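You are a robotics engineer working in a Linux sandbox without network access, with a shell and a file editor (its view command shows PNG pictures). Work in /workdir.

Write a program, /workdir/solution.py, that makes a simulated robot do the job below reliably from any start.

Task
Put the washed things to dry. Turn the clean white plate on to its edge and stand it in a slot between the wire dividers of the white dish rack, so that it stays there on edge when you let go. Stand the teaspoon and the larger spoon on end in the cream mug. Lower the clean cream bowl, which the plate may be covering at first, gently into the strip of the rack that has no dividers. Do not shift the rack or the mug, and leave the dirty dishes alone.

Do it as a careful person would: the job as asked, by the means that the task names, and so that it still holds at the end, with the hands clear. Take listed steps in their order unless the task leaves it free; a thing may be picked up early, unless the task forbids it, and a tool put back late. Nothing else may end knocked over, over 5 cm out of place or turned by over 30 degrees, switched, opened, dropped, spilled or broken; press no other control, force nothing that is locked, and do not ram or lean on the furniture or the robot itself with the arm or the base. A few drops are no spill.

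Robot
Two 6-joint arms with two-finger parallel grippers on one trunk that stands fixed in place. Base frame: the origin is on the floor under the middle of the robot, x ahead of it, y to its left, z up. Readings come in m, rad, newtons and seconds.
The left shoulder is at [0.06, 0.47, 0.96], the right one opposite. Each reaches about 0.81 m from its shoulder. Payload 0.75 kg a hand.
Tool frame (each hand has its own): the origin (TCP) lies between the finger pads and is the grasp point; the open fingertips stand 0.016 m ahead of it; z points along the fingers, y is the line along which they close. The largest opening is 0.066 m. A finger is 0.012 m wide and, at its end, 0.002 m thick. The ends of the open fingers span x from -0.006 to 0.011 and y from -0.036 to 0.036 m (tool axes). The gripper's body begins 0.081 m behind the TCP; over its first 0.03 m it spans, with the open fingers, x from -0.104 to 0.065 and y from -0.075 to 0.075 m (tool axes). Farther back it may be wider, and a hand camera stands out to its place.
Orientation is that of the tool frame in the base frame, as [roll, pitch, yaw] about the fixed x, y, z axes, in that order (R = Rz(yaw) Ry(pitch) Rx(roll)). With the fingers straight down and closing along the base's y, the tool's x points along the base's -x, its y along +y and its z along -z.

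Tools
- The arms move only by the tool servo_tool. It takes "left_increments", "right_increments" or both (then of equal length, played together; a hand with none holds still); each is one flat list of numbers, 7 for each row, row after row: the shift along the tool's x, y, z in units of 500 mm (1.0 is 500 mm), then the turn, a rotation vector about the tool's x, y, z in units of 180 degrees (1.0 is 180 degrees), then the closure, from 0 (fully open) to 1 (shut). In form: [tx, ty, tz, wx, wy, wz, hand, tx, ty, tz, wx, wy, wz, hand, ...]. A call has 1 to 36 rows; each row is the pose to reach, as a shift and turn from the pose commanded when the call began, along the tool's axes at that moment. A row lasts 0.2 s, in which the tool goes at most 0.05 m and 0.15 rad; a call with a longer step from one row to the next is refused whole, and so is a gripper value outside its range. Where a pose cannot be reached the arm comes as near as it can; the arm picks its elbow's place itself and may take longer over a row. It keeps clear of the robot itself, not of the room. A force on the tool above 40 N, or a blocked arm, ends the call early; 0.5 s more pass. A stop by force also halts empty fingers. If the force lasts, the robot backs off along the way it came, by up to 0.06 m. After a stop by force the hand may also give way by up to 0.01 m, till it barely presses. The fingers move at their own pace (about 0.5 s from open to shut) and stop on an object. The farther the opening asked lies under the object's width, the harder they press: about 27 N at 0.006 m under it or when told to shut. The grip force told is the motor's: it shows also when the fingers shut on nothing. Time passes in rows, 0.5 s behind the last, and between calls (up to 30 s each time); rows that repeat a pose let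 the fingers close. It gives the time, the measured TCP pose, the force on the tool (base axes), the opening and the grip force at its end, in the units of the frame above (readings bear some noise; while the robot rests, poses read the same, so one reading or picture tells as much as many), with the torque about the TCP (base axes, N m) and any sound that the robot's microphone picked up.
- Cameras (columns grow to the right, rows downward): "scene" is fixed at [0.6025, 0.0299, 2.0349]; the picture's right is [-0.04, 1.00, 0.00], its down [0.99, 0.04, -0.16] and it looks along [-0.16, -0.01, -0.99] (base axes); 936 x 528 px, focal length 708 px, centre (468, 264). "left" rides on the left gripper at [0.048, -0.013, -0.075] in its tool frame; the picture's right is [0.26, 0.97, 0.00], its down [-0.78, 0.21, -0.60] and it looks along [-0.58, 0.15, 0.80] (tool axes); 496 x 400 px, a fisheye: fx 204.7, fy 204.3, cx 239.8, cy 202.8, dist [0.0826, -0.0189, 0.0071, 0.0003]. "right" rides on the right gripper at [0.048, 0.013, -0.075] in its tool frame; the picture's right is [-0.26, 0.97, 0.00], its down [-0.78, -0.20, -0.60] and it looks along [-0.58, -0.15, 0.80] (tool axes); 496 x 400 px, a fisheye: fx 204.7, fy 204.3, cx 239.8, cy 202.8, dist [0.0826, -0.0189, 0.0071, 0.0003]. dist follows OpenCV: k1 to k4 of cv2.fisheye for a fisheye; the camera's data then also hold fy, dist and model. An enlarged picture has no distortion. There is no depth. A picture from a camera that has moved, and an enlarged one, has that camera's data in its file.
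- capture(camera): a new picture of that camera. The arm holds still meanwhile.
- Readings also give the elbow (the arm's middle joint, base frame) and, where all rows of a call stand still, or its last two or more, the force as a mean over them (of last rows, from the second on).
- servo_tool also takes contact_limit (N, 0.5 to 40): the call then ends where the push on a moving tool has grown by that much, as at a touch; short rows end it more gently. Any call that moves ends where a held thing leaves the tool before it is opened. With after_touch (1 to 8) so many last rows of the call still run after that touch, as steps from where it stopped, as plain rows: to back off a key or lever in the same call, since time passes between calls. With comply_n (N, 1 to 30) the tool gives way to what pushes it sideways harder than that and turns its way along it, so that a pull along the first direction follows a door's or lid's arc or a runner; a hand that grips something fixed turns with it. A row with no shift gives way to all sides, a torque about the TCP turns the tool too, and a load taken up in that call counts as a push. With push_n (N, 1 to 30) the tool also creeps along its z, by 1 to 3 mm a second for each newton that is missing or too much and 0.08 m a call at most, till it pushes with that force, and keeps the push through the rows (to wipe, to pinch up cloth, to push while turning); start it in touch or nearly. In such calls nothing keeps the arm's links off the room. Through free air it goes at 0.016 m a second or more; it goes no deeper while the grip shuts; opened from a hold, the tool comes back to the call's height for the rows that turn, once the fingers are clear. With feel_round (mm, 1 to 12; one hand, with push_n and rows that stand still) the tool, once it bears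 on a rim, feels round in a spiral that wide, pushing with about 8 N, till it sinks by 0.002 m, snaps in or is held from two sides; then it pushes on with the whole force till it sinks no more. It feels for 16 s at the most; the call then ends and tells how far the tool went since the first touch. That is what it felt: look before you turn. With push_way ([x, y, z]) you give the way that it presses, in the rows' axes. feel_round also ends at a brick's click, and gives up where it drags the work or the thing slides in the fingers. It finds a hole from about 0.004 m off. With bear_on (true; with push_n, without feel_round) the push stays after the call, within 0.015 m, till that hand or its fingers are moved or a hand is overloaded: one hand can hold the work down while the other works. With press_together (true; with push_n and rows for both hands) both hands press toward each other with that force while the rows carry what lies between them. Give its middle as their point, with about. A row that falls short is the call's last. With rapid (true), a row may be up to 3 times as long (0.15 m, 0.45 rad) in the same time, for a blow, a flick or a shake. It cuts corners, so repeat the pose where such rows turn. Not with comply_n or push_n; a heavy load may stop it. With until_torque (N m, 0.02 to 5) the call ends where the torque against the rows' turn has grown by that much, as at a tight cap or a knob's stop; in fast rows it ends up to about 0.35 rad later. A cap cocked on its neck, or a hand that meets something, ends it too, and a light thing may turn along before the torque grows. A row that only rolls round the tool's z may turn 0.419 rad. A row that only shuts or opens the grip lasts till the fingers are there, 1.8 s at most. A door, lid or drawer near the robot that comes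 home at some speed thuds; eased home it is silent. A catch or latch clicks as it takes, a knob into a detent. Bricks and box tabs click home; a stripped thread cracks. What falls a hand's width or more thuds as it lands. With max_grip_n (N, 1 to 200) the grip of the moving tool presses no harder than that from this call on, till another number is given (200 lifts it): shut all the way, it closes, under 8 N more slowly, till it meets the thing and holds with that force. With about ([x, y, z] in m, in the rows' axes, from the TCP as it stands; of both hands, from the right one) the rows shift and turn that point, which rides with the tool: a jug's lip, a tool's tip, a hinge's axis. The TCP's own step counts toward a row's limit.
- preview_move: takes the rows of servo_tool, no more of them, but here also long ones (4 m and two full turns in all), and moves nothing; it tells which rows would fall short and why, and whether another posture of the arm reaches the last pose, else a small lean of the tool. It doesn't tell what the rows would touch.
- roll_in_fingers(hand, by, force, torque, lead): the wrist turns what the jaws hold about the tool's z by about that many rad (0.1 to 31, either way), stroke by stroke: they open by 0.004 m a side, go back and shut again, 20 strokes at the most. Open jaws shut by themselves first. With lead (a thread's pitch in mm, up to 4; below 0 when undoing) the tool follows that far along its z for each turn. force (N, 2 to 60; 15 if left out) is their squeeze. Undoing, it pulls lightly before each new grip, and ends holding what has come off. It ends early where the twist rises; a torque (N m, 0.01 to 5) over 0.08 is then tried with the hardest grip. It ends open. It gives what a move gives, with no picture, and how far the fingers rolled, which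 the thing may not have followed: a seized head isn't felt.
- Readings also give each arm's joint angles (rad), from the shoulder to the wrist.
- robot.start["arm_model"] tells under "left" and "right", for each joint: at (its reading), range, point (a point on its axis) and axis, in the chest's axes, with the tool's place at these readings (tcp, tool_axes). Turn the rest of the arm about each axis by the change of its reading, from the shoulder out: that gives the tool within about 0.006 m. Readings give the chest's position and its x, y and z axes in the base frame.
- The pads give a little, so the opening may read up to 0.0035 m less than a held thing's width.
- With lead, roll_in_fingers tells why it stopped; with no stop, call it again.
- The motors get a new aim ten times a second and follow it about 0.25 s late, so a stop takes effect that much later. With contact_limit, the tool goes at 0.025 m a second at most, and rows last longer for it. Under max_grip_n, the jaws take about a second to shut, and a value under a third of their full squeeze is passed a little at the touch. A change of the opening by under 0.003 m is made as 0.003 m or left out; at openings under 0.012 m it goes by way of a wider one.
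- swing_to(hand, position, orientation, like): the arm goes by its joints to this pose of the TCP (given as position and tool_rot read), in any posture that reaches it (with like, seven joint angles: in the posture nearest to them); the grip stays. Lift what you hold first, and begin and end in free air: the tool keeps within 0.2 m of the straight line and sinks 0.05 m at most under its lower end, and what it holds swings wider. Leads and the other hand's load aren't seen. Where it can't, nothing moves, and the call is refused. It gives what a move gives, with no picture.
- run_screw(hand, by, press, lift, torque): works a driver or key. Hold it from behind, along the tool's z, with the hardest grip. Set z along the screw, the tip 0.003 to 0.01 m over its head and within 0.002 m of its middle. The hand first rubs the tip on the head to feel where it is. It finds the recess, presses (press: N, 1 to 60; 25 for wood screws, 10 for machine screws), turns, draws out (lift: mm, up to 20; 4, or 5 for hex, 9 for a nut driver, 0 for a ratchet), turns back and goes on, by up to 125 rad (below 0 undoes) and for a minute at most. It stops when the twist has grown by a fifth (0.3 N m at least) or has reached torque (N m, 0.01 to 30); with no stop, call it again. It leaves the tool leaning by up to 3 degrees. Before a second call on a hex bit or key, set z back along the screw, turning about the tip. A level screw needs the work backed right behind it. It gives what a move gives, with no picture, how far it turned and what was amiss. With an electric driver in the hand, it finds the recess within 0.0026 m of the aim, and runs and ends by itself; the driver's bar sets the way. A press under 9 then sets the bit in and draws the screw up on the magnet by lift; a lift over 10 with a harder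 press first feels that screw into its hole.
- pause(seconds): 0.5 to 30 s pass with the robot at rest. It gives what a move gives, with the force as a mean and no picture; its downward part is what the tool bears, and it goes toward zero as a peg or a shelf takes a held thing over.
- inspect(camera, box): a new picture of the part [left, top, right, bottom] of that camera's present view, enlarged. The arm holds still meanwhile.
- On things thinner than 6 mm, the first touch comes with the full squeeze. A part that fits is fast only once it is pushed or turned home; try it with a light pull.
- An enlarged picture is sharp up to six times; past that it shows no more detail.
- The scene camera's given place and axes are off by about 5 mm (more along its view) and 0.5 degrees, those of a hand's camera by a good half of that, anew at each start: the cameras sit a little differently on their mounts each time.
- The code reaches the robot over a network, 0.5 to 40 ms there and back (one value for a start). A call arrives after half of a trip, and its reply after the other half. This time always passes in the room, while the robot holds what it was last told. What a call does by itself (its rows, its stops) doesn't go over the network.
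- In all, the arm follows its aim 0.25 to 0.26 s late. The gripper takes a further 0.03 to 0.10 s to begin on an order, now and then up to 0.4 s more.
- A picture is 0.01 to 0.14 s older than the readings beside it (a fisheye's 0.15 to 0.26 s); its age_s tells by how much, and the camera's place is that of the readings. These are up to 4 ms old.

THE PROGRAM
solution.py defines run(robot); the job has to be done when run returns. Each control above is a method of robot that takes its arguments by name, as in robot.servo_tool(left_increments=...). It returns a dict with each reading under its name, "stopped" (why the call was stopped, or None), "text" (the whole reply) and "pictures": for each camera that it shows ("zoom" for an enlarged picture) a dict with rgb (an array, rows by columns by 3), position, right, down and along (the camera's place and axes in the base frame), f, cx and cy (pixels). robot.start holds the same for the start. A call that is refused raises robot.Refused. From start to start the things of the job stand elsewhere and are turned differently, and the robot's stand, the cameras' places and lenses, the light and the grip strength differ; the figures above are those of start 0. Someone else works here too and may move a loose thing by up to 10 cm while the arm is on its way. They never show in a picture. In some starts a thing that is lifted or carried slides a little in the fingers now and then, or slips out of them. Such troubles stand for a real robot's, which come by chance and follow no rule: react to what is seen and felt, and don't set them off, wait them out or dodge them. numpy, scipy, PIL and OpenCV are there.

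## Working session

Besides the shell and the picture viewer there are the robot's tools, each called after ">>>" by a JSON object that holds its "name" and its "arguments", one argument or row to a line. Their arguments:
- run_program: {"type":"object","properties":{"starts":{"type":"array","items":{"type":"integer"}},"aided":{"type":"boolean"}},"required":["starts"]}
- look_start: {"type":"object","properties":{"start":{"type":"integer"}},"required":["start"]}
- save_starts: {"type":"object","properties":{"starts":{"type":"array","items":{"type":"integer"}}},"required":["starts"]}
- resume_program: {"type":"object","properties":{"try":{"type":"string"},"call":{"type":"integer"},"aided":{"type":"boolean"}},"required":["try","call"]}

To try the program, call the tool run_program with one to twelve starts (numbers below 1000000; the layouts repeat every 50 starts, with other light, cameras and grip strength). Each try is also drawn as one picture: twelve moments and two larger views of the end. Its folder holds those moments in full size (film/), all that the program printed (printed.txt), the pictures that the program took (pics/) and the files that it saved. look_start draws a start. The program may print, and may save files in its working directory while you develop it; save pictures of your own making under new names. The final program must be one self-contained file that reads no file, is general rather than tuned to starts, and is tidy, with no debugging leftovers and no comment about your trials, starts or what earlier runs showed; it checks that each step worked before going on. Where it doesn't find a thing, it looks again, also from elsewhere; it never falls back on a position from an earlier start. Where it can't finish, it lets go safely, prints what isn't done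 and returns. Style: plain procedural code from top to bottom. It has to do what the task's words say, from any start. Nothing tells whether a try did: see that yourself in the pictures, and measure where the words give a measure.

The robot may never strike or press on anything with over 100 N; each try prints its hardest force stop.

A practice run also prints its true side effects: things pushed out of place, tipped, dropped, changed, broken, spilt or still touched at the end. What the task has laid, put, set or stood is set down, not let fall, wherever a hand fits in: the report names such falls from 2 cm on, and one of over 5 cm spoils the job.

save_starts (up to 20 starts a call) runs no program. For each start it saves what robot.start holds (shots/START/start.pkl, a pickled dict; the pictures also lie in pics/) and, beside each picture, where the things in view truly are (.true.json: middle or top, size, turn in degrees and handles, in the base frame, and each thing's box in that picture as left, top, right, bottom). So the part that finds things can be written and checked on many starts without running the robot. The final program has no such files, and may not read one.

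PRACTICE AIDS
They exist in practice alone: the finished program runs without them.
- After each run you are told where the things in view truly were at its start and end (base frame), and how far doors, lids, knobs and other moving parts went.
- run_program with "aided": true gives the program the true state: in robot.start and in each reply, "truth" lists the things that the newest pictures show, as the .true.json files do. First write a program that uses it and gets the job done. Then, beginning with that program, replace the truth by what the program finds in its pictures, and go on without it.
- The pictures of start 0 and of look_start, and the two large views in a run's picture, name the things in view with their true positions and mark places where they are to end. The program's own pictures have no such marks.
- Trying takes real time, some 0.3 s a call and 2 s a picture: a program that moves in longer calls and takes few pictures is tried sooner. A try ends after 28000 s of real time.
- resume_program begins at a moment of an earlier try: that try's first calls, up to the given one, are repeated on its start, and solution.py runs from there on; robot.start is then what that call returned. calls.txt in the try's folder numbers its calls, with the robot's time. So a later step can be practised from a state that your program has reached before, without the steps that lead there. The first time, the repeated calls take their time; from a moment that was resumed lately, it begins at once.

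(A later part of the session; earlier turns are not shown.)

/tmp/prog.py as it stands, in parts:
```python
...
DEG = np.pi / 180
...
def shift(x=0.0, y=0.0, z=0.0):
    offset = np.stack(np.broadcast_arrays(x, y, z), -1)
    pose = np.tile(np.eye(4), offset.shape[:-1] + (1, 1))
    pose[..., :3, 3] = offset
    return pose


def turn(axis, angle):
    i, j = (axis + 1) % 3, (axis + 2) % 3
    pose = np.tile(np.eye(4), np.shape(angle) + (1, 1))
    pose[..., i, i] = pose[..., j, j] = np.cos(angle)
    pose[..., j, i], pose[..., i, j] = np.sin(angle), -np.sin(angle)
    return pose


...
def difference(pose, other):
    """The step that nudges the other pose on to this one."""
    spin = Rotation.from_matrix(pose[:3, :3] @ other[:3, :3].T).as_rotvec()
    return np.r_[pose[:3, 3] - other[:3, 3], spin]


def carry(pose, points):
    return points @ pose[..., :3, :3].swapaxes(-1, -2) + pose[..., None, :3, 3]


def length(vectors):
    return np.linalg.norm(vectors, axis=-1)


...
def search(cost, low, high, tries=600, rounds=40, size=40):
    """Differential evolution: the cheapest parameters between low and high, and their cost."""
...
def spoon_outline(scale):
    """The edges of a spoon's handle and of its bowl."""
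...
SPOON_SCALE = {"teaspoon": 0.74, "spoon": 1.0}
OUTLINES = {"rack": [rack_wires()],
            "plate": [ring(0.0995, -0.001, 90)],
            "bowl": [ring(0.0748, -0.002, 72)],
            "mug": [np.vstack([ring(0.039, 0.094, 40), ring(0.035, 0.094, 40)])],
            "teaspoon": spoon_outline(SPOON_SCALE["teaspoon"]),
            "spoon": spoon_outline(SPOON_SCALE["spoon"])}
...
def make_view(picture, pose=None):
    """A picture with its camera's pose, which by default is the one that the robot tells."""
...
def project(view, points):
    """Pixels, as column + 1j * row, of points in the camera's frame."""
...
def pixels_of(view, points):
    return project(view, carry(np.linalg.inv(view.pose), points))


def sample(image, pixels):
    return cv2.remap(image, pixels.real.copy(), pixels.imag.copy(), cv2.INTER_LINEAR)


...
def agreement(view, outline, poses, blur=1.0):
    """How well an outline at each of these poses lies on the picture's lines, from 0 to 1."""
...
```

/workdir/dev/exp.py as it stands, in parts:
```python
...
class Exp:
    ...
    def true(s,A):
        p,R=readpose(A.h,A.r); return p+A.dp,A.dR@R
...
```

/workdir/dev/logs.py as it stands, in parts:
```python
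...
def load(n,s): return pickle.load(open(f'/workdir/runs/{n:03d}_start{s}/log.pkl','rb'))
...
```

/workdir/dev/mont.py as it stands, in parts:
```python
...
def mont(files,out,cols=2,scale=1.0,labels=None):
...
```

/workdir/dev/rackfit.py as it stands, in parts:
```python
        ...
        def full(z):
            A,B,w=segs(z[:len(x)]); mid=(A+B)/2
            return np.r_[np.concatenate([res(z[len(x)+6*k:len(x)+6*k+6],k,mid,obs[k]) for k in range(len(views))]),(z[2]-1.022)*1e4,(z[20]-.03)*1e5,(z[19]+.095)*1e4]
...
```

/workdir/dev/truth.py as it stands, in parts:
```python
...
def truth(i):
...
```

```bash
cd /workdir; cat src/2_plan.py src/3_see.py src/4_find.py; cat dev/build.py dev/hook.py dev/logs.py dev/gather.py
```

```text
# ---------------------------------------------------------------------------------- planning

def solid(one, two):
    """Distance to the body that lies inside two surfaces which meet at right angles."""
    return np.hypot(excess(one), excess(two)) + np.minimum(np.maximum(one, two), 0)


def distance_to(name, x, y, z):
    """Distance from points, given in a thing's own frame, to that thing."""
    if name == "rack":
        outline = solid(abs(x) - 0.135, abs(y) - 0.185) - 0.02
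        dividers = solid(solid(abs(x - 0.048) - 0.053, abs(y - 0.04) - 0.137), z - 0.093)
        return np.minimum(solid(abs(outline) - 0.005, z - 0.125), dividers)
    if name == "mug":
        handle = solid(solid(abs(x - 0.058) - 0.02, abs(y) - 0.007), z - 0.088)
        return np.minimum(solid(abs(np.hypot(x, y) - 0.037) - 0.002, z - 0.095), handle)
    if name == "plate":
        return solid(np.hypot(x, y) - 0.1, abs(z + 0.01) - 0.01)
    if name == "bowl":
        return solid(np.hypot(x, y) - 0.075 - 0.3 * np.minimum(z, 0), abs(z + 0.034) - 0.034)
    along, height, half_width = SPOON_SHAPE.T * SPOON_SCALE[name]
    flat = solid(abs(x) - along[-1], abs(y) - np.interp(x, along, half_width))
    return solid(flat, abs(z - np.interp(x, along, height)) - 0.002)


def clearance(world, arm, points, skip):
    """Distance from points to the nearest thing, the other arm or the unexamined surroundings."""
    x, y, z = np.moveaxis(points, -1, 0)
    gap = solid(np.minimum(world.left_limit - y, world.far_limit - x), z - COUNTER - 0.28)
    if "counter" not in skip:
        gap = np.minimum(gap, z - COUNTER)
    for name, pose in world.things.items():
        if name not in skip and name != arm.holds:
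            local = carry(np.linalg.inv(pose), points)
            gap = np.minimum(gap, distance_to(name, *np.moveaxis(local, -1, 0)))
    for other in world.arms:
        column = np.hypot(x - other.shoulder[X], y - other.shoulder[Y]) - 0.05
        gap = np.minimum(gap, solid(column, z - other.shoulder[Z] - 0.03))
        if other is not arm:
            gap = np.minimum(gap, length(points - (other.read @ shift(z=-0.11))[:3, 3]) - 0.14)
    return gap


def crowding(world, arm, tool, balls, margin, skip=()):
    """How far, at worst, balls that ride on the tool come inside the margin round things."""
    gap = clearance(world, arm, carry(tool, balls[:, :3]), skip) - balls[:, 3]
    return excess(margin - gap).max(-1)


def strain(world, arm, joints):
    """How far joint angles pass their limits or bring the forearm near things, in about metres."""
    forearm = np.array([(0, 0, z, 0.045) for z in (0.1, 0.17, 0.24)])
    beyond = (excess(LOWEST - joints) + excess(joints - HIGHEST)).sum(-1)
    return 0.15 * beyond + crowding(world, arm, forward(arm, joints)[0], forearm, 0.02)


def posture_cost(world, arm, poses, branch):
    """The cost of going straight through poses (steps, candidates, 4, 4) with one wrist branch."""
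    joints = solve(arm, np.array([nudge(pose, -arm.error) for pose in poses]), branch)
    locked = excess(0.25 - abs(joints[..., 4]))
    jumps = excess(abs(np.diff(joints, axis=0)) - 0.9).sum((0, -1))
    effort = abs(joints[0] - solve(arm, arm.aim, arm.branch)).sum(-1)
    return (strain(world, arm, joints) + 0.03 * locked).max(0) + 0.02 * jumps + 0.0002 * effort


def travel(world, arm, goal, branch):
    """Goes through free air to a true pose, by a route in joint space that keeps clear."""
    ends = np.array([solve(arm, arm.aim, arm.branch), solve(arm, nudge(goal, -arm.error), branch)])
    balls = hand_balls(max(arm.opening, arm.width))
    if arm.holds:
        load = BALLS[arm.holds]
        balls = np.vstack([balls, np.c_[carry(arm.grip, load[:, :3]), load[:, 3]]])

    def route(bends, count):
        share = np.linspace(0, 1, count)[:, None]
        waves = np.sin(share * np.pi * [1, 2])
        return ends[0] + share * (ends[1] - ends[0]) + waves @ bends.T.reshape(-1, 2, 6)

    def hazards(bends, margin):
        joints = route(bends, 24)
        tool = forward(arm, joints)[1]
        tool[..., :3, :3] = Rotation.from_rotvec(arm.error[3:]).as_matrix() @ tool[..., :3, :3]
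        tool[..., :3, 3] += arm.error[:3]
        near = crowding(world, arm, tool, balls, margin)
        return near + strain(world, arm, joints) + load_strain(arm, tool)

    def cost(bends):
        return (hazards(bends, 0.035) ** 2).mean(-1) ** 0.5 + 0.002 * length(bends.T)

    bends = np.zeros(12)
    for reach in (0.5, 1.2, None):
        standing = hazards(bends, 0.015)[0, [0, -1]].max()
        if hazards(bends, 0.015).max() <= standing + 0.003:
            break
        if reach is None:
            raise Trouble(f"the {arm.side} arm found no clear route")
        limit = reach * np.r_[np.ones(6), np.full(6, 0.5)]
        bends = search(cost, -limit, limit, tries=300, rounds=50)[0]
    fine = route(bends, 400)[0]
    poses = forward(arm, fine)[1]
    pace = 0.7 if arm.holds else 1.0
    effort = np.maximum(length(np.diff(poses[:, :3, 3], axis=0)) / 0.04,
                        abs(np.diff(fine, axis=0)).sum(-1) / 0.14).cumsum() / pace
    marks = np.linspace(0, effort[-1], int(effort[-1]) + 2)[1:]
    follow(arm, poses[np.r_[np.searchsorted(effort, marks[:-1]) + 1, -1, -1]])
    if length(difference(arm.read, arm.aim)[:3]) > 0.04:
        raise Trouble(f"the {arm.side} arm fell short of its goal")


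def load_strain(arm, tool):
    """A plate twists in the fingers unless it hangs in line with them; a bowl is kept upright."""
    if arm.holds == "plate":
        return 0.1 * excess(abs(tool[..., Z, X]) - np.sin(25 * DEG))
    if arm.holds == "bowl":
        return 0.2 * excess(np.cos(20 * DEG) - (tool @ arm.grip)[..., Z, Z])
    return 0.0


def look_over(world, arm, target, distance=0.36, slant=(0.0, 0.0)):
    """Brings the hand's camera over a point, as near to the given slant as the arm can reach."""
    def pose(ahead, aside, back):
        facing = turn(X, aside) @ turn(Y, np.pi - ahead)
        return shift(*target) @ facing @ shift(-arm.mount[X, 3], 0, -arm.mount[Z, 3] - back)

    def cost(choice):
        ahead, aside, back = choice
        tool = pose(*choice)
        wish = np.hypot(ahead - slant[0], aside - slant[1]) + 4 * abs(back - distance)
        near = crowding(world, arm, tool, hand_balls(WIDEST), 0.05)
        return posture_cost(world, arm, [tool], 1) + near + 0.005 * wish

    arm.opening = WIDEST
    travel(world, arm, pose(*search(cost, [-0.3, -0.9, 0.2], [1.1, 0.9, 0.5], 300, 20)[0]), 1)


# ---------------------------------------------------------------------------------- pictures

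def make_view(picture, pose=None):
    """A picture with its camera's pose, which by default is the one that the robot tells."""
    if pose is None:
        pose = shift(*picture["position"])
        axes = np.array([picture["right"], picture["down"], picture["along"]]).T
        pose[:3, :3] = Rotation.from_matrix(axes).as_matrix()
    return SimpleNamespace(picture=picture, image=picture["rgb"].astype(np.float32), pose=pose, fields={})


def project(view, points):
    """Pixels, as column + 1j * row, of points in the camera's frame."""
    lens = view.picture
    x, y, z = np.moveaxis(points.astype(np.float32), -1, 0)
    if lens.get("model") == "fisheye":
        radius = np.hypot(x, y) + 1e-9
        angle = np.arctan2(radius, z)
        scale = angle / radius * np.polyval(np.r_[lens["dist"][::-1], 1].astype(np.float32), angle * angle)
    else:
        scale = 1 / np.maximum(z, 1e-3)
    pixels = lens["f"] * x * scale + lens["cx"] - 0.5
    return (pixels + 1j * (lens.get("fy", lens["f"]) * y * scale + lens["cy"] - 0.5)).astype(np.complex64)


def pixels_of(view, points):
    return project(view, carry(np.linalg.inv(view.pose), points))


def sample(image, pixels):
    return cv2.remap(image, pixels.real.copy(), pixels.imag.copy(), cv2.INTER_LINEAR)


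def line_field(image, blur, wires):
    """Where edges, or bright wires, run: their direction at double angle, and what isn't dark."""
    smooth = cv2.GaussianBlur(image, (0, 0), blur)
    if wires:
        xx, yy, xy = (cv2.Sobel(smooth[..., 2], -1, *order) for order in ((2, 0), (0, 2), (1, 1)))
        lines = xx - yy + 2j * xy
        lines *= np.clip(-(xx + yy) / (abs(lines) + 1e-6) + 0.5, 0, 1)
    else:
        lines = -((cv2.Sobel(smooth, -1, 1, 0) + 1j * cv2.Sobel(smooth, -1, 0, 1)) ** 2).sum(-1)
        lines /= np.sqrt(abs(lines)) + 1e-6
    grey = image.mean(-1)
    lit = cv2.dilate(np.uint8(grey > 0.4 * np.percentile(grey, 90)), np.ones((7, 7))) > 0
    lines *= lit / (abs(lines) + 2 * np.median(abs(lines[lit])) + 1e-6) if lit.any() else 0
    return np.dstack([lines.real, lines.imag, lit]).astype(np.float32)


def agreement(view, outline, poses, blur=1.0):
    """How well an outline at each of these poses lies on the picture's lines, from 0 to 1."""
    kind = blur, outline is OUTLINES["rack"][0]
    if kind not in view.fields:
        view.fields[kind] = line_field(view.image, *kind)
    to_camera = (np.linalg.inv(view.pose) @ poses).reshape(-1, 4, 4).astype(np.float32)
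    ends = project(view, carry(to_camera, outline.reshape(-1, 3).astype(np.float32)))
    found = sample(view.fields[kind], (ends[:, ::2] + ends[:, 1::2]) / 2)
    way = (ends[:, 1::2] - ends[:, ::2]) ** 2
    match = (found[..., 0] * way.real + found[..., 1] * way.imag) / (abs(way) + 0.1)
    return match.sum(-1) / np.maximum(found[..., 2].sum(-1), 0.6 * len(outline))


def likeness(views, parts, poses, blur=1.0):
    """Agreement over several pictures, in which an outline's worst part counts most."""
    scores = np.mean([[agreement(view, part, poses, blur) for part in parts] for view in views], 0)
    return (scores.mean(0) + scores.min(0)) / 2


def fit(views, parts, poses_for, spread, blur=1.0, tries=600, rounds=40):
    """The pose that fits the pictures best, of those that parameters within the spread give."""
    spread = np.array(spread)

    def cost(choice):
        straying = ((choice.T / spread) ** 2).mean(-1)
        return 0.03 * straying - likeness(views, parts, poses_for(choice), blur)

    pose = poses_for(search(cost, -spread, spread, tries, rounds)[0])
    return pose, likeness(views, parts, pose, blur)[0]


def scan(view, name, height, area, step, yaws):
    """The likeliest level poses of a thing within an area (x from, x to, y from, y to)."""
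    parts = OUTLINES[name]
    border = int(length(np.vstack(parts)[..., :2]).max() / step) + 2
    xs, ys = (np.arange(low, high, step) for low, high in (area[:2], area[2:]))
    grid = np.meshgrid(ys[0] + step * np.arange(-border, len(ys) + border),
                       xs[0] + step * np.arange(-border, len(xs) + border))[::-1]
    layers = {}

    def layer(z):
        if z not in layers:
            pixels = pixels_of(view, np.dstack([*grid, np.full_like(grid[0], height + z)]))
            field = line_field(sample(cv2.GaussianBlur(view.image, (0, 0), 0.8), pixels), 0.8, name == "rack")
            layers[z] = field[..., 0] + 1j * field[..., 1]
        return layers[z]

    best, best_yaw = np.zeros((2, len(xs), len(ys)))
    for yaw in yaws:
        scores = np.zeros((len(parts), len(xs), len(ys)), np.float32)
        for score, part in zip(scores, parts):
            level = carry(turn(Z, yaw), part[abs(part[:, 1, Z] - part[:, 0, Z]) < 0.003][::2])
            for middle, way in zip(level.mean(1), level[:, 1] - level[:, 0]):
                i, j = np.round(middle[:2] / step).astype(int) + border
                weight = np.complex64(np.exp(-2j * np.arctan2(way[X], way[Y])) / len(level))
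                score += (layer(round(middle[Z] / 0.006) * 0.006)[i:i + len(xs), j:j + len(ys)] * weight).real
        total = scores.mean(0) + scores.min(0)
        best_yaw[total > best] = yaw
        best = np.maximum(best, total)
    peaks = np.argwhere((best == cv2.dilate(best, np.ones((5, 5)))) & (best > 0))
    peaks = peaks[np.argsort(-best[tuple(peaks.T)])[:4]]
    return [shift(xs[i], ys[j], height) @ turn(Z, best_yaw[i, j]) for i, j in peaks]


# ---------------------------------------------------------------------------------- finding

def calibrate_mount(arm, picture):
    """Where the hand's camera sits on the tool, from the outline of the open fingertips."""
    flip = [1, 1 if arm.side == "right" else -1, 1]
    near = [(.012, .042, -.002), (.0086, .033, .016), (-.0018, .033, .016), (-.0024, .0325, -.009)]
    far = [(.012, -.0419, -.0045), (.0083, -.033, .016), (-.0019, -.033, .016), (-.0066, -.0337, -.002)]
    tips = np.vstack([strokes(pair, 0.002) for tip in (near, far) for pair in zip(tip, tip[1:])]) * flip
    view = make_view(picture)
    view.image = 40 * np.log(view.image + 10)
    view.pose = np.linalg.inv(arm.read) @ view.pose
    view.pose[:3, 3] = np.array([0.0482, 0.0128, -0.0747]) * flip
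    offset = fit([view], [tips], lambda step: shift(*step), [0.008, 0.008, 0.012], 0.8, 6000)[0]
    return np.linalg.inv(offset) @ view.pose
import sys,importlib.util
ORDER=['1_base','0_shapes','2_plan','3_see','4_find','5_job']
import os
def source(): return ''.join(open(f'/workdir/src/{n}.py').read() for n in ORDER if os.path.exists(f'/workdir/src/{n}.py'))
def module():
    open('/tmp/prog.py','w').write(source()); sp=importlib.util.spec_from_file_location('prog','/tmp/prog.py'); m=importlib.util.module_from_spec(sp); sp.loader.exec_module(m); return m
if __name__=='__main__':
    open('/workdir/solution.py','w').write(source()+''.join(open(f'/workdir/dev/{n}.py').read() for n in sys.argv[1:]))
"""Dev only: records every call of a run."""
import pickle, sys, time, traceback
LOG=[]
class Recorder:
    def __init__(s,robot):
        s._r=robot; s.Refused=robot.Refused; s.start=robot.start
        LOG.append(dict(name='start',kw={},reply=robot.start))
    def __getattr__(s,name):
        f=getattr(s._r,name)
        def call(**kw):
            r=f(**kw); LOG.append(dict(name=name,kw=kw,reply=r)); return r
        return call
def note(tag,**kw): LOG.append(dict(name='note',tag=tag,**kw))
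def wrap(run):
    def wrapped(robot):
        old=sys.stdout; sys.stdout=open('out.txt','w',buffering=1); t=time.process_time()
        try: run(Recorder(robot))
        except Exception: traceback.print_exc(file=sys.stdout); print('CRASH',file=old)
        finally:
            print('cpu %.0f calls %d'%(time.process_time()-t,len(LOG)))
            sys.stdout=old; pickle.dump(LOG,open('log.pkl','wb'))
    return wrapped
import pickle,glob,numpy as np,cv2,sys
sys.path.insert(0,'/workdir/dev'); sys.path.insert(0,'/workdir')
from mont import mont
np.set_printoptions(suppress=True,linewidth=200,precision=4)
def load(n,s): return pickle.load(open(f'/workdir/runs/{n:03d}_start{s}/log.pkl','rb'))
def starts(n): return sorted(int(d.split('start')[-1]) for d in glob.glob(f'/workdir/runs/{n:03d}_start*'))
def pictures(L):
    out=[]; tag={}
    for i,e in enumerate(L):
        if e['name']=='note': tag=e
        elif e['name'] in('capture','inspect'): out.append(dict(i=i,tag=tag.get('tag'),note=tag,cam=e['kw']['camera'],zoom=e['name']=='inspect',pic=next(iter(e['reply']['pictures'].values())),truth=named(e['reply'].get('truth'))))
    return out
def named(tr):
    T={}
    for t in tr or []:
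        n=t['name']
        if n=='dish rack': n={0.27:'slots',0.38:'strip'}.get(t['size'][0],'rack')
        T[n]=t
    return T
def alltruth(L):
    T={}
    for e in L[::-1]:
        if 'reply' in e: T.update(named(e['reply'].get('truth')))
    return T

import sys; sys.path.insert(0,'/workdir/dev')
import hook, geo
def gather(robot):
    T={}
    for t in robot.start['truth']:
        n=t['name']
        if n=='dish rack': n={0.27:'slots',0.38:'strip',0.42:'rack'}[t['size'][0]]
        T[n]=t
    rack=shift(*T['strip']['top'][:2],.9)@turn(Z,(T['strip']['yaw']+90)*DEG)@shift(.083)
    world=SimpleNamespace(things={'rack':rack},arms=[],left_limit=.6,far_limit=.8)
    p0=robot.start['pictures']['scene']
    def zoom(cam,pic,pts,tag,pose=None):
        uv=geo.project(pic,pts,pose); h,w=pic['rgb'].shape[:2]
        hook.note(tag); robot.inspect(camera=cam,box=[int(v) for v in (*np.maximum(uv.min(0),0),*np.minimum(uv.max(0),[w,h]))])
    box=lambda x,y,a,b,z:np.array([(x+i*a,y+j*b,k) for i in(-1,0,1) for j in(-1,0,1) for k in(.9,z)])
    zoom('scene',p0,box(.45,0,.27,.33,1.02),'scene rack')
    zoom('scene',p0,box(.42,-.36,.22,.2,1.),'scene right')
    for side,s in(('left',1),('right',-1)):
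        arm=SimpleNamespace(robot=robot,side=side,shoulder=np.array([.06,.47*s,.96]),error=np.zeros(6),opening=WIDEST,holds=None,mount=shift(.0482,-.0128*s,-.0747))
        take_reading(arm,robot.start); arm.aim=arm.read; world.arms.append(arm)
    x,y=rack[:2,3]
    for arm,s in zip(world.arms,(1,-1)):
        for k,(tg,d) in enumerate((((x-.05,y+s*.08,.93),.40),((x-.06 if s<0 else x+.03,y+s*.35,.93),.37))):
            look_over(world,arm,tg,d,(.25,0)); hook.note(f'{arm.side} {k}',read=arm.read)
            r=robot.capture(camera=arm.side); p=r['pictures'][arm.side]; v=make_view(p)
            if k==1:
                for t in r['truth']:
                    if t['name'] in('mug','teaspoon'):
                        u=pixels_of(v,np.array([t['centre']]))[0]; hook.note(t['name']+' zoom',read=arm.read)
                        robot.inspect(camera=arm.side,box=[int(c) for c in(max(u.real-65,0),max(u.imag-65,0),u.real+65,max(u.imag+65,60))])
        if s>0: look_over(world,arm,(x+.03,y+.35,.93),.33)
run=hook.wrap(gather)
```

```bash
cd /workdir; cat dev/mont.py dev/t_hand.py dev/mkset.py dev/t_spoon3.py dev/truth.py; ls shots | head -3; ls shots/0 shots/0/pics; python3 -c "
import json;print(json.dumps(json.load(open('shots/0/pics/000_scene.true.json')))[:3000])"
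```

```text
import sys, numpy as np, cv2
def mont(files,out,cols=2,scale=1.0,labels=None):
    ims=[]
    for i,f in enumerate(files):
        im=cv2.imread(f) if isinstance(f,str) else f.copy()
        if scale!=1: im=cv2.resize(im,None,fx=scale,fy=scale,interpolation=cv2.INTER_AREA if scale<1 else cv2.INTER_CUBIC)
        if labels is not None: cv2.putText(im,str(labels[i]),(5,20),0,0.6,(0,0,255),2)
        ims.append(im)
    h=max(i.shape[0] for i in ims); w=max(i.shape[1] for i in ims)
    rows=(len(ims)+cols-1)//cols
    M=np.zeros((rows*h,cols*w,3),np.uint8)
    for k,im in enumerate(ims):
        r,c=divmod(k,cols); M[r*h:r*h+im.shape[0],c*w:c*w+im.shape[1]]=im
    cv2.imwrite(out,M)
import sys,time; sys.path.insert(0,'/workdir/dev')
from logs import *; import build; S=build.module(); globals().update({k:v for k,v in vars(S).items() if k[0]!='_'})
def draw(v,parts,pose,im=None,k=2,col=(0,0,255)):
    if im is None: im=cv2.resize(v.picture['rgb'][:,:,::-1].copy(),None,fx=k,fy=k,interpolation=cv2.INTER_CUBIC)
    for p in parts:
        u=pixels_of(v,carry(pose,p.mean(1)))
        for z in u: cv2.circle(im,(int((z.real+.5)*k*16-8),int((z.imag+.5)*k*16-8)),16,col,-1,cv2.LINE_AA,4)
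    return im
if __name__=='__main__':
  n=int(sys.argv[1]); ims=[]
  for s in starts(n):
    L=load(n,s); P=pictures(L); d=L[0]['reply']
    v=make_view(d['pictures']['scene']); z=make_view(P[0]['pic'])
    C=scan(z,'rack',.9,(.25,.7,-.35,.35),.004,np.arange(0,360,2)*DEG)
    R=[fit([z],OUTLINES['rack'],lambda x:nudge(c,x.T),[.02,.02,.02,.1,.1,.05],2,1500,80) for c in C]; rack,sc=max(R,key=lambda r:r[1])
    print(s,'scene',rack[:3,3],np.degrees(rack[2,:2]),np.round([r[1] for r in R],2))
    for h in('left','right'):
        arm=SimpleNamespace(side=h); take_reading(arm,d); m=calibrate_mount(arm,d['pictures'][h])
        for p in P:
            if p['cam']!=h or p['zoom']: continue
            rd=p['note']['read']; v=make_view(p['pic'],m); out=[]
            for rep in range(3):
                t=time.time()
                T,sc=fit([v],OUTLINES['rack'],lambda x:np.linalg.inv(nudge(rd,x.T))@rack,[.02]*3+[.12]*3,1.5,12000,80)
                e=difference(rack@np.linalg.inv(T),rd); print('  ',p['tag'],round(sc,2),(e[:3]*1000).round(1),np.degrees(e[3:]).round(1),'%.1f'%(time.time()-t),end='')
            print(); ims.append(draw(v,OUTLINES['rack'],T)[:480])
  mont(ims[:12],'/workdir/view/a.png',3,.65)
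import sys,time; sys.path.insert(0,'/workdir/dev')
from t_hand import *
out=[]
for n,s in [(12,s) for s in starts(12)]+[(11,4),(11,11)]:
    L=load(n,s); P=pictures(L); d=L[0]['reply']; T=alltruth(L)
    z=make_view(P[0]['pic'])
    C=scan(z,'rack',.9,(.25,.7,-.35,.35),.004,np.arange(0,360,2)*DEG)
    rack,sc=max([fit([z],OUTLINES['rack'],lambda x:nudge(c,x.T),[.03,.03,.03,.12,.12,.08],2,4000,100) for c in C],key=lambda r:r[1])
    if length(rack[2,:2])<.04: rack=shift(*rack[:2,3],.9)@turn(Z,np.arctan2(rack[1,0],rack[0,0]))
    tr=shift(*T['strip']['top'][:2],.9)@turn(Z,(T['strip']['yaw']+90)*DEG)@shift(.083)
    fix=tr@np.linalg.inv(shift(*rack[:2,3],.9)@turn(Z,np.arctan2(rack[1,0],rack[0,0]))); rack=fix@rack
    for h in('left','right'):
        arm=SimpleNamespace(side=h); take_reading(arm,d); m=calibrate_mount(arm,d['pictures'][h])
        for p in P:
            if p['cam']!=h: continue
            rd=p['note'].get('read',None) if 'read' in p['note'] else rd; v=make_view(p['pic'],m)
            if p['tag'][-1]=='0':
                Tt,sc=fit([v],OUTLINES['rack'],lambda x:np.linalg.inv(nudge(rd,x.T))@rack,[.025]*3+[.12]*3,1.5,12000,100); e=difference(rack@np.linalg.inv(Tt),rd); continue
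            out.append(dict(s=s,h=h,tag=p['tag'],pic=p['pic'],pose=nudge(rd,e)@m,rack=rack,T=T))
pickle.dump(out,open('/workdir/dev/set1.pkl','wb'))
import sys,time; sys.path.insert(0,'/workdir/dev')
from t_hand import *
D=pickle.load(open('/workdir/dev/set1.pkl','rb')); ims=[]
def blobs(v,area):
    xs,ys=np.arange(*area[:2],.002),np.arange(*area[2:],.002); G=np.dstack([*np.meshgrid(xs,ys,indexing='ij'),np.full((len(xs),len(ys)),.91)])
    flat=sample(v.picture['rgb'].max(-1),pixels_of(v,G)); around=cv2.medianBlur(flat,41).astype(np.float32)
    dark=np.clip(abs(1-flat/(around+1)),0,.4)
    spot=cv2.GaussianBlur(dark,(0,0),4)-cv2.GaussianBlur(dark,(0,0),12); spot*=around>.6*np.percentile(around,90)
    pk=np.argwhere((spot==cv2.dilate(spot,np.ones((11,11))))&(spot>.04)); pk=pk[np.argsort(-spot[tuple(pk.T)])[:12]]
    return [(xs[i],ys[j],spot[i,j]) for i,j in pk]
for e in D:
    if e['h']=='left' or e['tag'] not in('right 1','teaspoon zoom','right 1 zoom'): continue
    v=make_view(e['pic'],e['pose']); B=blobs(v,(.15,.75,-.7,-.05)); print(e['s'],e['tag'],len(B),end=': ')
    for name in SPOON_SCALE:
        tr=e['T'][name]; c0=shift(*tr['centre'][:2],.9)@turn(Z,tr['yaw']*DEG); k=SPOON_SCALE[name]
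        R=[fit([v],OUTLINES[name],lambda x:shift(b[0]+x[0],b[1]+x[1],.9)@turn(Z,x[2])@shift(-.063*k),[.015,.015,3.2],1,4000,25)+(b[2],i) for i,b in enumerate(B)]
        ok=lambda c:length(difference(c,c0)[:2])<.02 and abs(difference(c,c0)[5])<.2
        for r in sorted(R,key=lambda r:-r[1])[:3]: print('%s%.2f/%.2f#%d'%('*' if ok(r[0]) else ' ',r[1],r[2],r[3]),end=' ')
        print(' | ',end='')
    print()
import json, numpy as np
def truth(i):
    T={}
    for c in ['scene','left','right']:
        for t in json.load(open(f'/workdir/shots/{i}/pics/000_{c}.true.json'))['things']:
            n=t['name']
            if n=='dish rack':
                n={0.27:'slots',0.38:'strip',0.42:'rack'}[t['size'][0]]
            T[n]=t
    return T
0
1
10
shots/0:
pics
start.pkl

shots/0/pics:
000_left.json
000_left.png
000_left.true.json
000_right.json
000_right.png
000_right.true.json
000_scene.json
000_scene.png
000_scene.true.json
{"time_s": 0.0, "things": [{"name": "side plate", "centre": [0.56, 0.38, 0.972], "size": [0.2, 0.197, 0.02], "yaw": -90.0, "tilt": 0, "foot_top_z": [0.962, 0.982], "box": [640, 300, 776, 437]}, {"name": "dish rack", "top": [0.548, 0.04, 0.924], "size": [0.27, 0.096], "yaw": -90.0}, {"name": "teaspoon", "centre": [0.427, -0.264, 0.907], "size": [0.14, 0.029, 0.014], "yaw": -172.0, "tilt": 0, "foot_top_z": [0.9, 0.914], "handles": [[0.446, -0.261, 0.907]], "box": [281, 223, 298, 309]}, {"name": "drying mug", "top": [0.603, -0.372, 0.907], "size": [0.051, 0.051], "yaw": -88.0}, {"name": "spoon", "centre": [0.409, -0.345, 0.909], "size": [0.189, 0.039, 0.018], "yaw": -180.0, "tilt": 0, "foot_top_z": [0.9, 0.918], "handles": [[0.435, -0.345, 0.908]], "box": [233, 195, 257, 311]}, {"name": "cereal bowl", "centre": [0.56, 0.38, 0.934], "size": [0.15, 0.148,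 0.068], "yaw": -90.0, "tilt": 0, "foot_top_z": [0.9, 0.968]}, {"name": "dish rack", "top": [0.417, 0.0, 0.924], "size": [0.38, 0.134], "yaw": -90.0}, {"name": "spray bottle", "centre": [0.5, 0.655, 1.035], "size": [0.111, 0.058, 0.27], "yaw": -10.0, "tilt": 0, "foot_top_z": [0.9, 1.17], "box": [846, 301, 936, 374]}, {"name": "mug", "centre": [0.604, -0.39, 0.947], "size": [0.116, 0.078, 0.095], "yaw": -88.0, "tilt": 0, "foot_top_z": [0.9, 0.995], "handles": [[0.605, -0.443, 0.955]], "box": [149, 345, 238, 400]}, {"name": "dishwasher program dial", "centre": [0.363, -0.413, 0.782], "handles": [[0.36, -0.413, 0.782]], "moves": "turns", "axis": [1.0, 0.0, 0.0], "pivot": [0.374, -0.413, 0.782], "now": 0.0, "shut_open": [0.0, 240.0]}, {"name": "kitchen scale tare button", "centre": [0.399, 0.765, 0.919], "handles": [[0.399, 0.765, 0.921]], "moves": "slides", "axis": [0.0, 0.0, -1.0], "now": -0.0, "shut_open": [0.0, 0.002], "box": [930, 272, 936, 283]}, {"name": "dish cloth", "centre": [0.49, -0.747, 0.904], "corners": [[0.626, -0.867, 0.905], [0.609, -0.611, 0.903], [0.353, -0.63, 0.903], [0.367, -0.881, 0.904]], "top_z": 0.916, "own_corners": [[0.353, -0.63, 0.903], [0.367, -0.881, 0.904], [0.626, -0.867, 0.905], [0.609, -0.611, 0.903]], "lies_open": 1.0, "box": [0, 211, 74, 372]}]}
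```

View /workdir/start0/pics/000_scene.png

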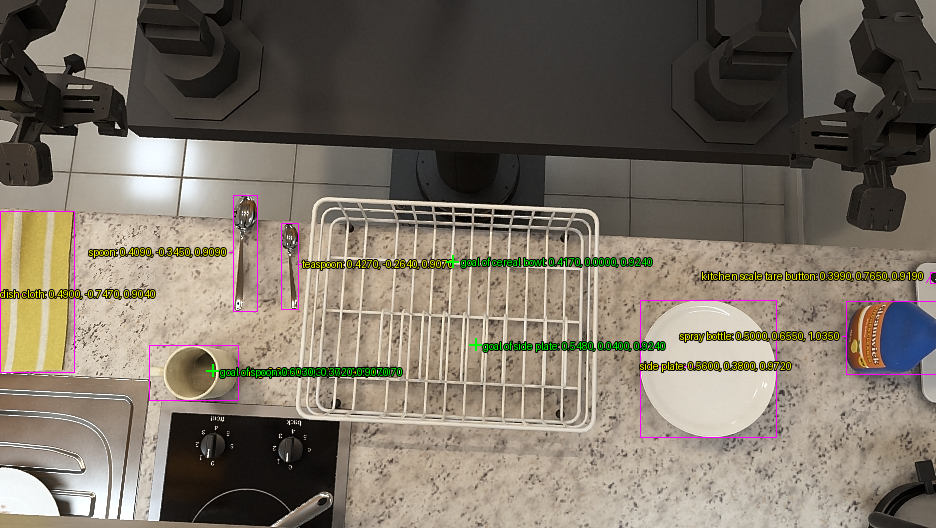

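```bash
cd /workdir; cat > /tmp/v.py <<'E'
import sys; sys.path.insert(0,'/workdir/dev')
from logs import *
D=pickle.load(open('/workdir/dev/set1.pkl','rb'))
print([(e['s'],e['h'],e['tag']) for e in D][:12])
ims=[e['pic']['rgb'][:300,40:470,::-1].copy() for e in D if e['tag']=='right 1']
mont(ims,'/workdir/view/a.png',4,1.0)
E
python3 /tmp/v.py
```

```text
[(1, 'left', 'left 1'), (1, 'left', 'teaspoon zoom'), (1, 'left', 'mug zoom'), (1, 'right', 'right 1'), (1, 'right', 'teaspoon zoom'), (1, 'right', 'mug zoom'), (9, 'left', 'left 1'), (9, 'left', 'teaspoon zoom'), (9, 'left', 'mug zoom'), (9, 'right', 'right 1'), (9, 'right', 'teaspoon zoom'), (9, 'right', 'mug zoom')]
```

View /workdir/view/a.png

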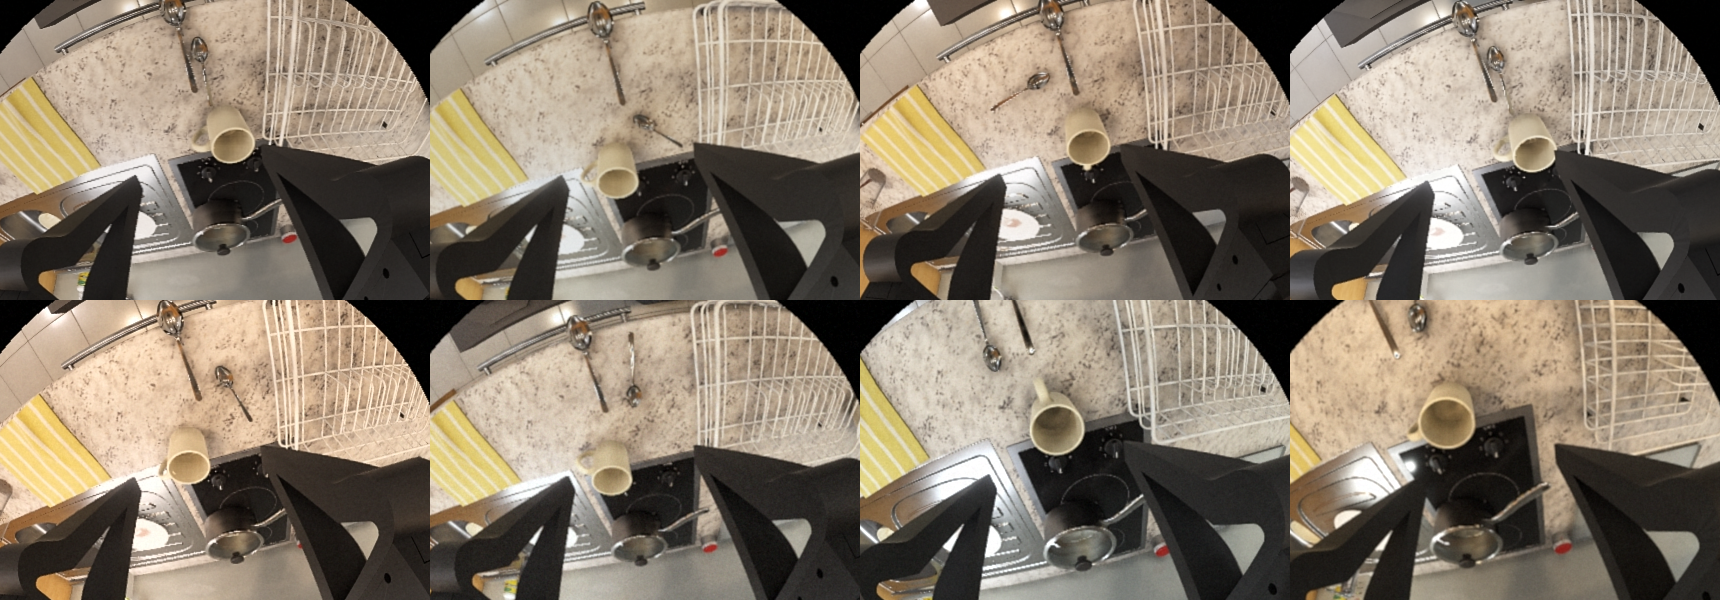

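```bash
cd /workdir; cat > /tmp/v.py <<'E'
import sys; sys.path.insert(0,'/workdir/dev')
from t_hand import *
D=pickle.load(open('/workdir/dev/set1.pkl','rb')); ims=[]
for e in D:
    if e['tag']!='right 1': continue
    v=make_view(e['pic'],e['pose']); x0=e['T']['spoon']['centre'][0]
    xs,ys=np.arange(x0-.13,x0+.25,.0015),np.arange(-.66,-.1,.0015); G=np.dstack([*np.meshgrid(xs,ys,indexing='ij'),np.full((len(xs),len(ys)),.91)])
    flat=sample(v.picture['rgb'],pixels_of(v,G))
    L=np.log(flat.astype(np.float32)+12); bg=np.median(L.reshape(-1,3),0)
    loc=np.log(cv2.medianBlur(flat,61).astype(np.float32)+12)
    d=L-loc; s=np.clip(abs(d.mean(-1))/.6,0,1)
    ch=d-d.mean(-1,keepdims=True); c=np.clip(length(ch)/.15,0,1)
    ims.append(np.vstack([flat[:,:,::-1],np.uint8(np.dstack([c,s,s])*255)]))
mont(ims,'/workdir/view/a.png',4,1.0)
E
python3 /tmp/v.py
```

```text
(no output)
```

View /workdir/view/a.png

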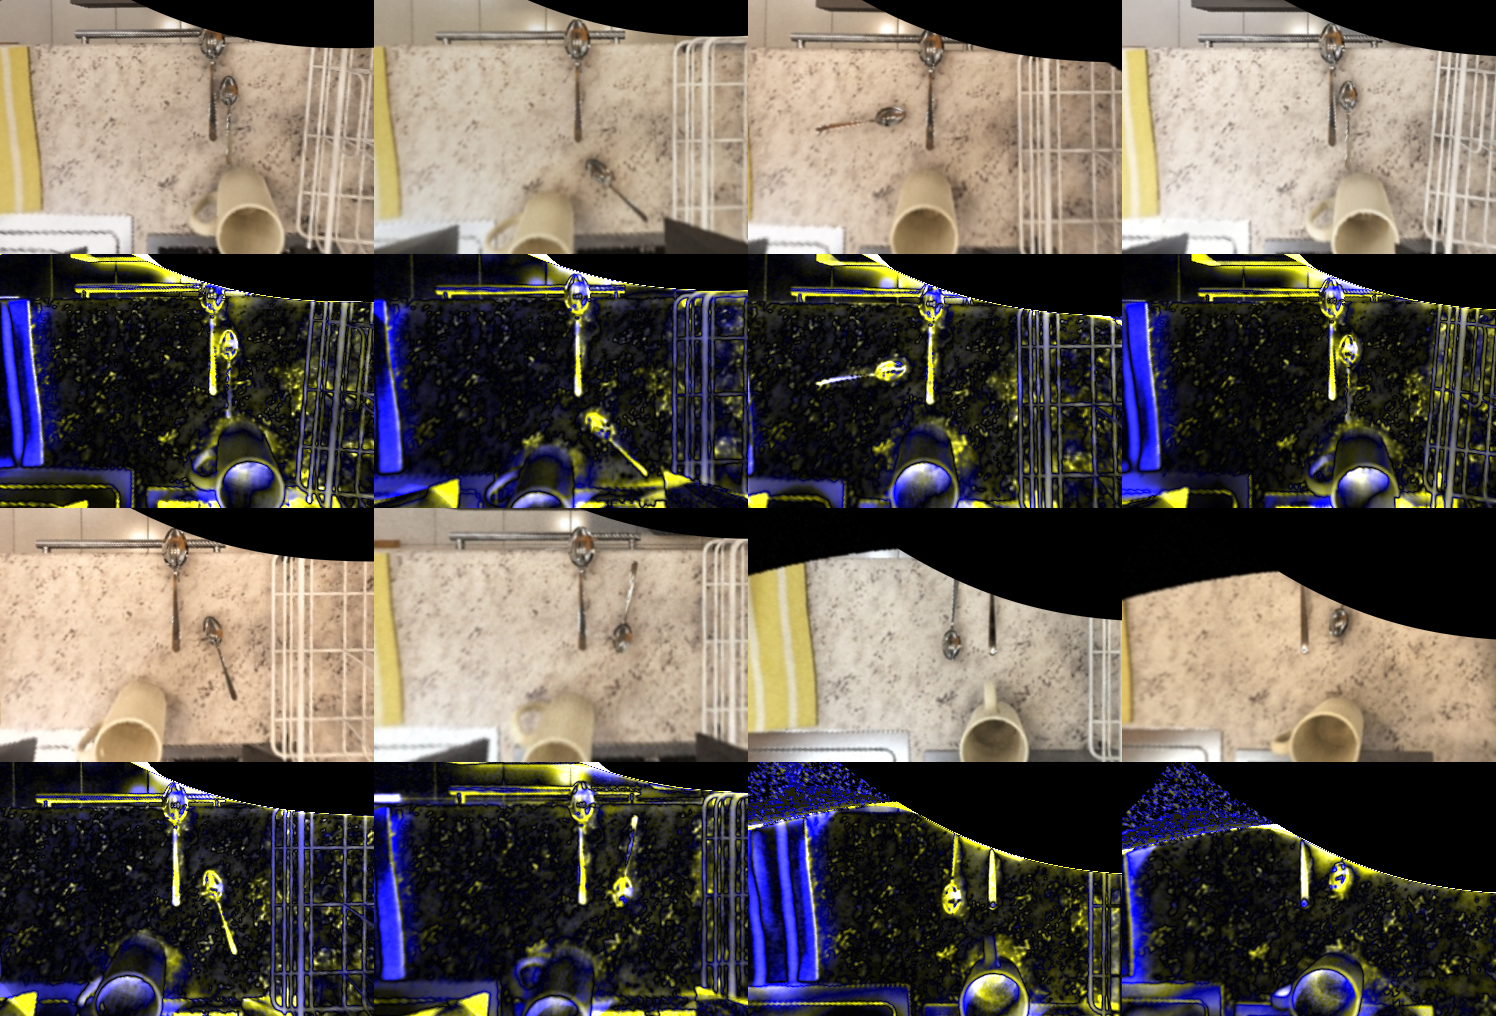

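```bash
cd /workdir; cat > dev/t_spoon4.py <<'E'
import sys,time; sys.path.insert(0,'/workdir/dev')
from t_hand import *
def probes(scale):
    out=[]
    for part,ins in zip(spoon_outline(scale),((.4,),(.3,.75))):
        mid=part.mean(1); way=part[:,1]-part[:,0]; n=np.cross([0,0,1],way); n/=length(n)[:,None]
        n*=np.sign((n[:,1]*mid[:,1]).sum())
        c=mid*[1,0,1] if len(ins)==1 else mid*[0,0,1]+[.064*scale,0,0]
        out.append(np.vstack([np.stack([c+k*(mid-c),mid+.005*n],1) for k in ins]))
    return out
PR={n:probes(k) for n,k in SPOON_SCALE.items()}
def strange(image,mode):
    L=np.log(cv2.GaussianBlur(image,(0,0),.6)+12); g=image.mean(-1); lit=g>.4*np.percentile(g,90)
    bg=np.median(L[lit],0)
    if mode:
        sm=cv2.resize(np.uint8(image),None,fx=.25,fy=.25,interpolation=cv2.INTER_AREA)
        loc=np.log(cv2.resize(cv2.medianBlur(sm,mode),image.shape[1::-1]).astype(np.float32)+12)
        bg=np.where((abs(loc-bg).max(-1)<.3)[...,None],loc,bg)
    d=L-bg; l=d.mean(-1); c=length(d-l[...,None])
    return np.clip(np.hypot(l/.6,c/.2),0,1).astype(np.float32)
def contrast(v,part,poses):
    tc=(np.linalg.inv(v.pose)@poses).reshape(-1,4,4); f=1-sample(1-v.S,project(v,carry(tc,part.reshape(-1,3))))
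    return (f[:,::2]-f[:,1::2]).mean(-1)
def scan2(v,name,area,step=.003):
    b=int(.105/step); xs,ys=np.arange(*area[:2],step),np.arange(*area[2:],step)
    G=np.meshgrid(xs[0]+step*np.arange(-b,len(xs)+b),ys[0]+step*np.arange(-b,len(ys)+b),indexing='ij')
    S=cv2.GaussianBlur(1-sample(1-v.S,pixels_of(v,np.dstack([*G,np.full_like(G[0],.91)]))),(0,0),.6)
    best,by=np.zeros((2,len(xs),len(ys)))
    for yaw in np.arange(0,360,3)*DEG:
        sc=[]
        for part in PR[name]:
            K=np.zeros((2*b+1,2*b+1),np.float32); ij=np.round(carry(turn(Z,yaw),part)[...,:2]/step).astype(int)+b
            np.add.at(K,(ij[...,0],ij[...,1]),np.array([1,-1])/len(part))
            sc.append(cv2.matchTemplate(S,K,cv2.TM_CCORR)[:len(xs),:len(ys)])
        t=(np.mean(sc,0)+np.min(sc,0))/2; by[t>best]=yaw; best=np.maximum(best,t)
    pk=np.argwhere((best==cv2.dilate(best,np.ones((5,5))))&(best>0)); pk=pk[np.argsort(-best[tuple(pk.T)])[:10]]
    return [(shift(xs[i],ys[j],.9)@turn(Z,by[i,j]),best[i,j]) for i,j in pk]
def both(v,name,P):
    c=np.array([contrast(v,p,P) for p in PR[name]]); e=np.array([agreement(v,p,P) for p in OUTLINES[name]])
    return c,e
def total(v,name,P):
    c,e=both(v,name,P); t=(c+e)/2
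    return (t.mean(0)+t.min(0))/2
if __name__=='__main__':
  D=pickle.load(open('/workdir/dev/set1.pkl','rb'))
  for e in D:
    if e['tag']!='right 1' or e['s'] in(4,11): continue
    v=make_view(e['pic'],e['pose']); v.S=strange(v.image,int(sys.argv[1]))
    for name in SPOON_SCALE:
        t0=time.time(); tr=e['T'][name]; c0=shift(*tr['centre'][:2],.9)@turn(Z,tr['yaw']*DEG); R=[]
        for c,s0 in scan2(v,name,(.2,.7,-.65,-.1)):
            pf=lambda x:shift(x[0],x[1])@c@turn(Z,x[2]); sp=np.array([.01,.01,.1])
            x,val=search(lambda x:-total(v,name,pf(x)),-sp,sp,300,20); R.append((pf(x),-val,s0))
        ok=lambda c:length(difference(c,c0)[:2])<.015 and abs(difference(c,c0)[5])<.2
        R.sort(key=lambda r:-r[1]); T=[r for r in R if ok(r[0])][:1]; F=[r for r in R if not ok(r[0])][:2]
        print(e['s'],name[:3],end=' ')
        for r in T+F:
            c,ed=both(v,name,r[0]); d=difference(r[0],c0); print('%s%.2f c%s e%s (%.0f,%.0f,%.0f)'%('*' if ok(r[0]) else '|',r[1],c[:,0].round(2),ed[:,0].round(2),*(d[:2]*1000),d[5]/DEG),end=' ')
        print('%.1fs'%(time.time()-t0))
E
python3 dev/t_spoon4.py 0; echo; python3 dev/t_spoon4.py 15
```

```text
1 tea *0.35 c[0.32 0.46] e[0.31 0.42] (-11,3,1) |0.35 c[0.36 0.41] e[0.55 0.22] (-139,-161,90) |0.35 c[0.23 0.43] e[0.46 0.26] (-55,-301,8) 0.3s
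1 spo *0.32 c[0.57 0.37] e[0.5  0.12] (11,3,1) |0.36 c[0.26 0.46] e[0.46 0.28] (30,-271,6) |0.35 c[0.24 0.61] e[0.41 0.26] (23,-274,8) 0.3s
9 tea |0.45 c[0.55 0.48] e[0.61 0.34] (-12,-12,1) |0.38 c[0.55 0.35] e[0.4  0.34] (-201,-71,-42) 0.3s
9 spo *0.45 c[0.72 0.37] e[0.63 0.38] (-3,-10,-0) |0.36 c[0.23 0.46] e[0.47 0.3 ] (32,-297,6) |0.36 c[0.25 0.41] e[0.46 0.3 ] (35,-298,-175) 0.3s
16 tea *0.48 c[0.48 0.54] e[0.5  0.42] (3,7,-2) |0.35 c[0.53 0.48] e[0.44 0.13] (-21,113,-102) |0.35 c[0.27 0.4 ] e[0.46 0.28] (-128,4,-4) 0.3s
16 spo *0.28 c[0.66 0.12] e[0.53 0.23] (-3,9,-2) |0.34 c[0.28 0.51] e[0.37 0.26] (54,-114,-79) |0.33 c[0.62 0.33] e[0.57 0.17] (23,8,-1) 0.3s
25 tea |0.37 c[0.24 0.47] e[0.5  0.28] (-51,-308,7) |0.36 c[0.46 0.51] e[0.44 0.15] (-39,-26,-179) 0.4s
25 spo *0.40 c[0.64 0.26] e[0.6  0.39] (3,-1,-1) |0.38 c[0.32 0.34] e[0.44 0.41] (280,177,61) |0.36 c[0.23 0.45] e[0.49 0.28] (31,-278,5) 0.3s
30 tea *0.52 c[0.64 0.56] e[0.66 0.4 ] (-8,-3,-0) |0.37 c[0.55 0.33] e[0.44 0.33] (-139,-73,-17) |0.37 c[0.57 0.46] e[0.47 0.17] (-85,-72,164) 0.3s
30 spo *0.43 c[0.72 0.31] e[0.67 0.38] (-2,-2,-0) |0.41 c[0.41 0.47] e[0.43 0.35] (110,70,21) |0.38 c[0.31 0.43] e[0.52 0.3 ] (-79,-111,-84) 0.3s
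37 tea *0.40 c[0.32 0.53] e[0.44 0.38] (-8,-4,-0) |0.34 c[0.49 0.44] e[0.4  0.16] (-9,-73,12) |0.33 c[0.32 0.38] e[0.51 0.23] (-109,-203,-78) 0.3s
37 spo *0.41 c[0.66 0.29] e[0.61 0.37] (-4,-3,-0) |0.35 c[0.25 0.37] e[0.45 0.33] (33,-294,-175) |0.34 c[0.24 0.37] e[0.44 0.31] (37,-293,-175) 0.3s

1 tea *0.36 c[0.32 0.54] e[0.31 0.42] (-11,3,1) |0.35 c[0.48 0.5 ] e[0.39 0.14] (-46,-22,-179) |0.35 c[0.48 0.5 ] e[0.39 0.14] (-46,-22,-179) 0.3s
1 spo *0.30 c[0.59 0.32] e[0.5  0.12] (11,3,1) |0.36 c[0.25 0.46] e[0.47 0.26] (29,-271,6) |0.34 c[0.24 0.43] e[0.45 0.26] (34,-271,6) 0.3s
9 tea |0.47 c[0.38 0.58] e[0.61 0.34] (-12,-12,1) |0.39 c[0.57 0.37] e[0.4  0.34] (-201,-71,-43) 0.3s
9 spo *0.46 c[0.75 0.38] e[0.63 0.38] (-3,-10,-0) |0.36 c[0.25 0.45] e[0.48 0.28] (33,-297,6) |0.32 c[0.18 0.49] e[0.4  0.32] (98,-291,-174) 0.3s
16 tea *0.51 c[0.59 0.57] e[0.49 0.42] (3,7,-2) |0.36 c[0.55 0.5 ] e[0.43 0.13] (-21,113,-102) |0.34 c[0.7  0.42] e[0.59 0.07] (-34,114,75) 0.3s
16 spo |0.40 c[0.4  0.64] e[0.38 0.23] (54,-115,-80) |0.34 c[0.63 0.34] e[0.55 0.18] (25,8,-1) 0.3s
25 tea |0.37 c[0.25 0.48] e[0.49 0.26] (-52,-308,6) |0.37 c[0.47 0.52] e[0.44 0.15] (-39,-26,-179) 0.3s
25 spo *0.39 c[0.65 0.23] e[0.59 0.39] (3,-1,-1) |0.37 c[0.27 0.49] e[0.48 0.26] (31,-278,5) |0.37 c[0.28 0.35] e[0.47 0.39] (282,176,60) 0.3s
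30 tea *0.57 c[0.7  0.65] e[0.66 0.41] (-8,-3,-0) |0.38 c[0.6  0.51] e[0.47 0.15] (-85,-72,164) |0.38 c[0.6  0.33] e[0.45 0.33] (-136,-72,-19) 0.3s
30 spo *0.43 c[0.77 0.29] e[0.66 0.38] (-2,-2,-0) |0.43 c[0.44 0.52] e[0.43 0.35] (110,70,21) |0.38 c[0.26 0.44] e[0.52 0.3 ] (-79,-111,-84) 0.3s
37 tea *0.41 c[0.32 0.59] e[0.44 0.38] (-7,-4,-0) |0.37 c[0.53 0.51] e[0.41 0.16] (-9,-74,12) |0.34 c[0.52 0.4 ] e[0.37 0.22] (-58,-73,-172) 0.3s
37 spo *0.43 c[0.72 0.36] e[0.6  0.34] (-3,-4,-1) |0.35 c[0.22 0.43] e[0.48 0.27] (29,-293,5) |0.34 c[0.21 0.42] e[0.47 0.25] (34,-292,6) 0.3s
```

```bash
cd /workdir; cat > /tmp/v.py <<'E'
import sys; sys.path.insert(0,'/workdir/dev')
from t_hand import *
from truth import truth
ims=[];P=[]
for s in range(40):
    d=pickle.load(open(f'shots/{s}/start.pkl','rb')); p=d['pictures']['scene']; v=make_view(p); P.append([*p['position'],p['f']]); T=truth(s)
    xs,ys=np.arange(.18,.7,.0025),np.arange(-.62,-.1,.0025); G=np.dstack([*np.meshgrid(xs,ys,indexing='ij'),np.full((len(xs),len(ys)),.91)])
    ims.append(sample(p['rgb'],pixels_of(v,G))[:,:,::-1].copy())
P=np.array(P); print(P.min(0),P.max(0))
mont(ims,'/workdir/view/a.png',8,1.0,list(range(40)))
E
python3 /tmp/v.py
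```

```text
[ -0.6626  -1.5344   1.2971 403.9   ] [  0.9532   0.5938   2.2735 725.3   ]
```

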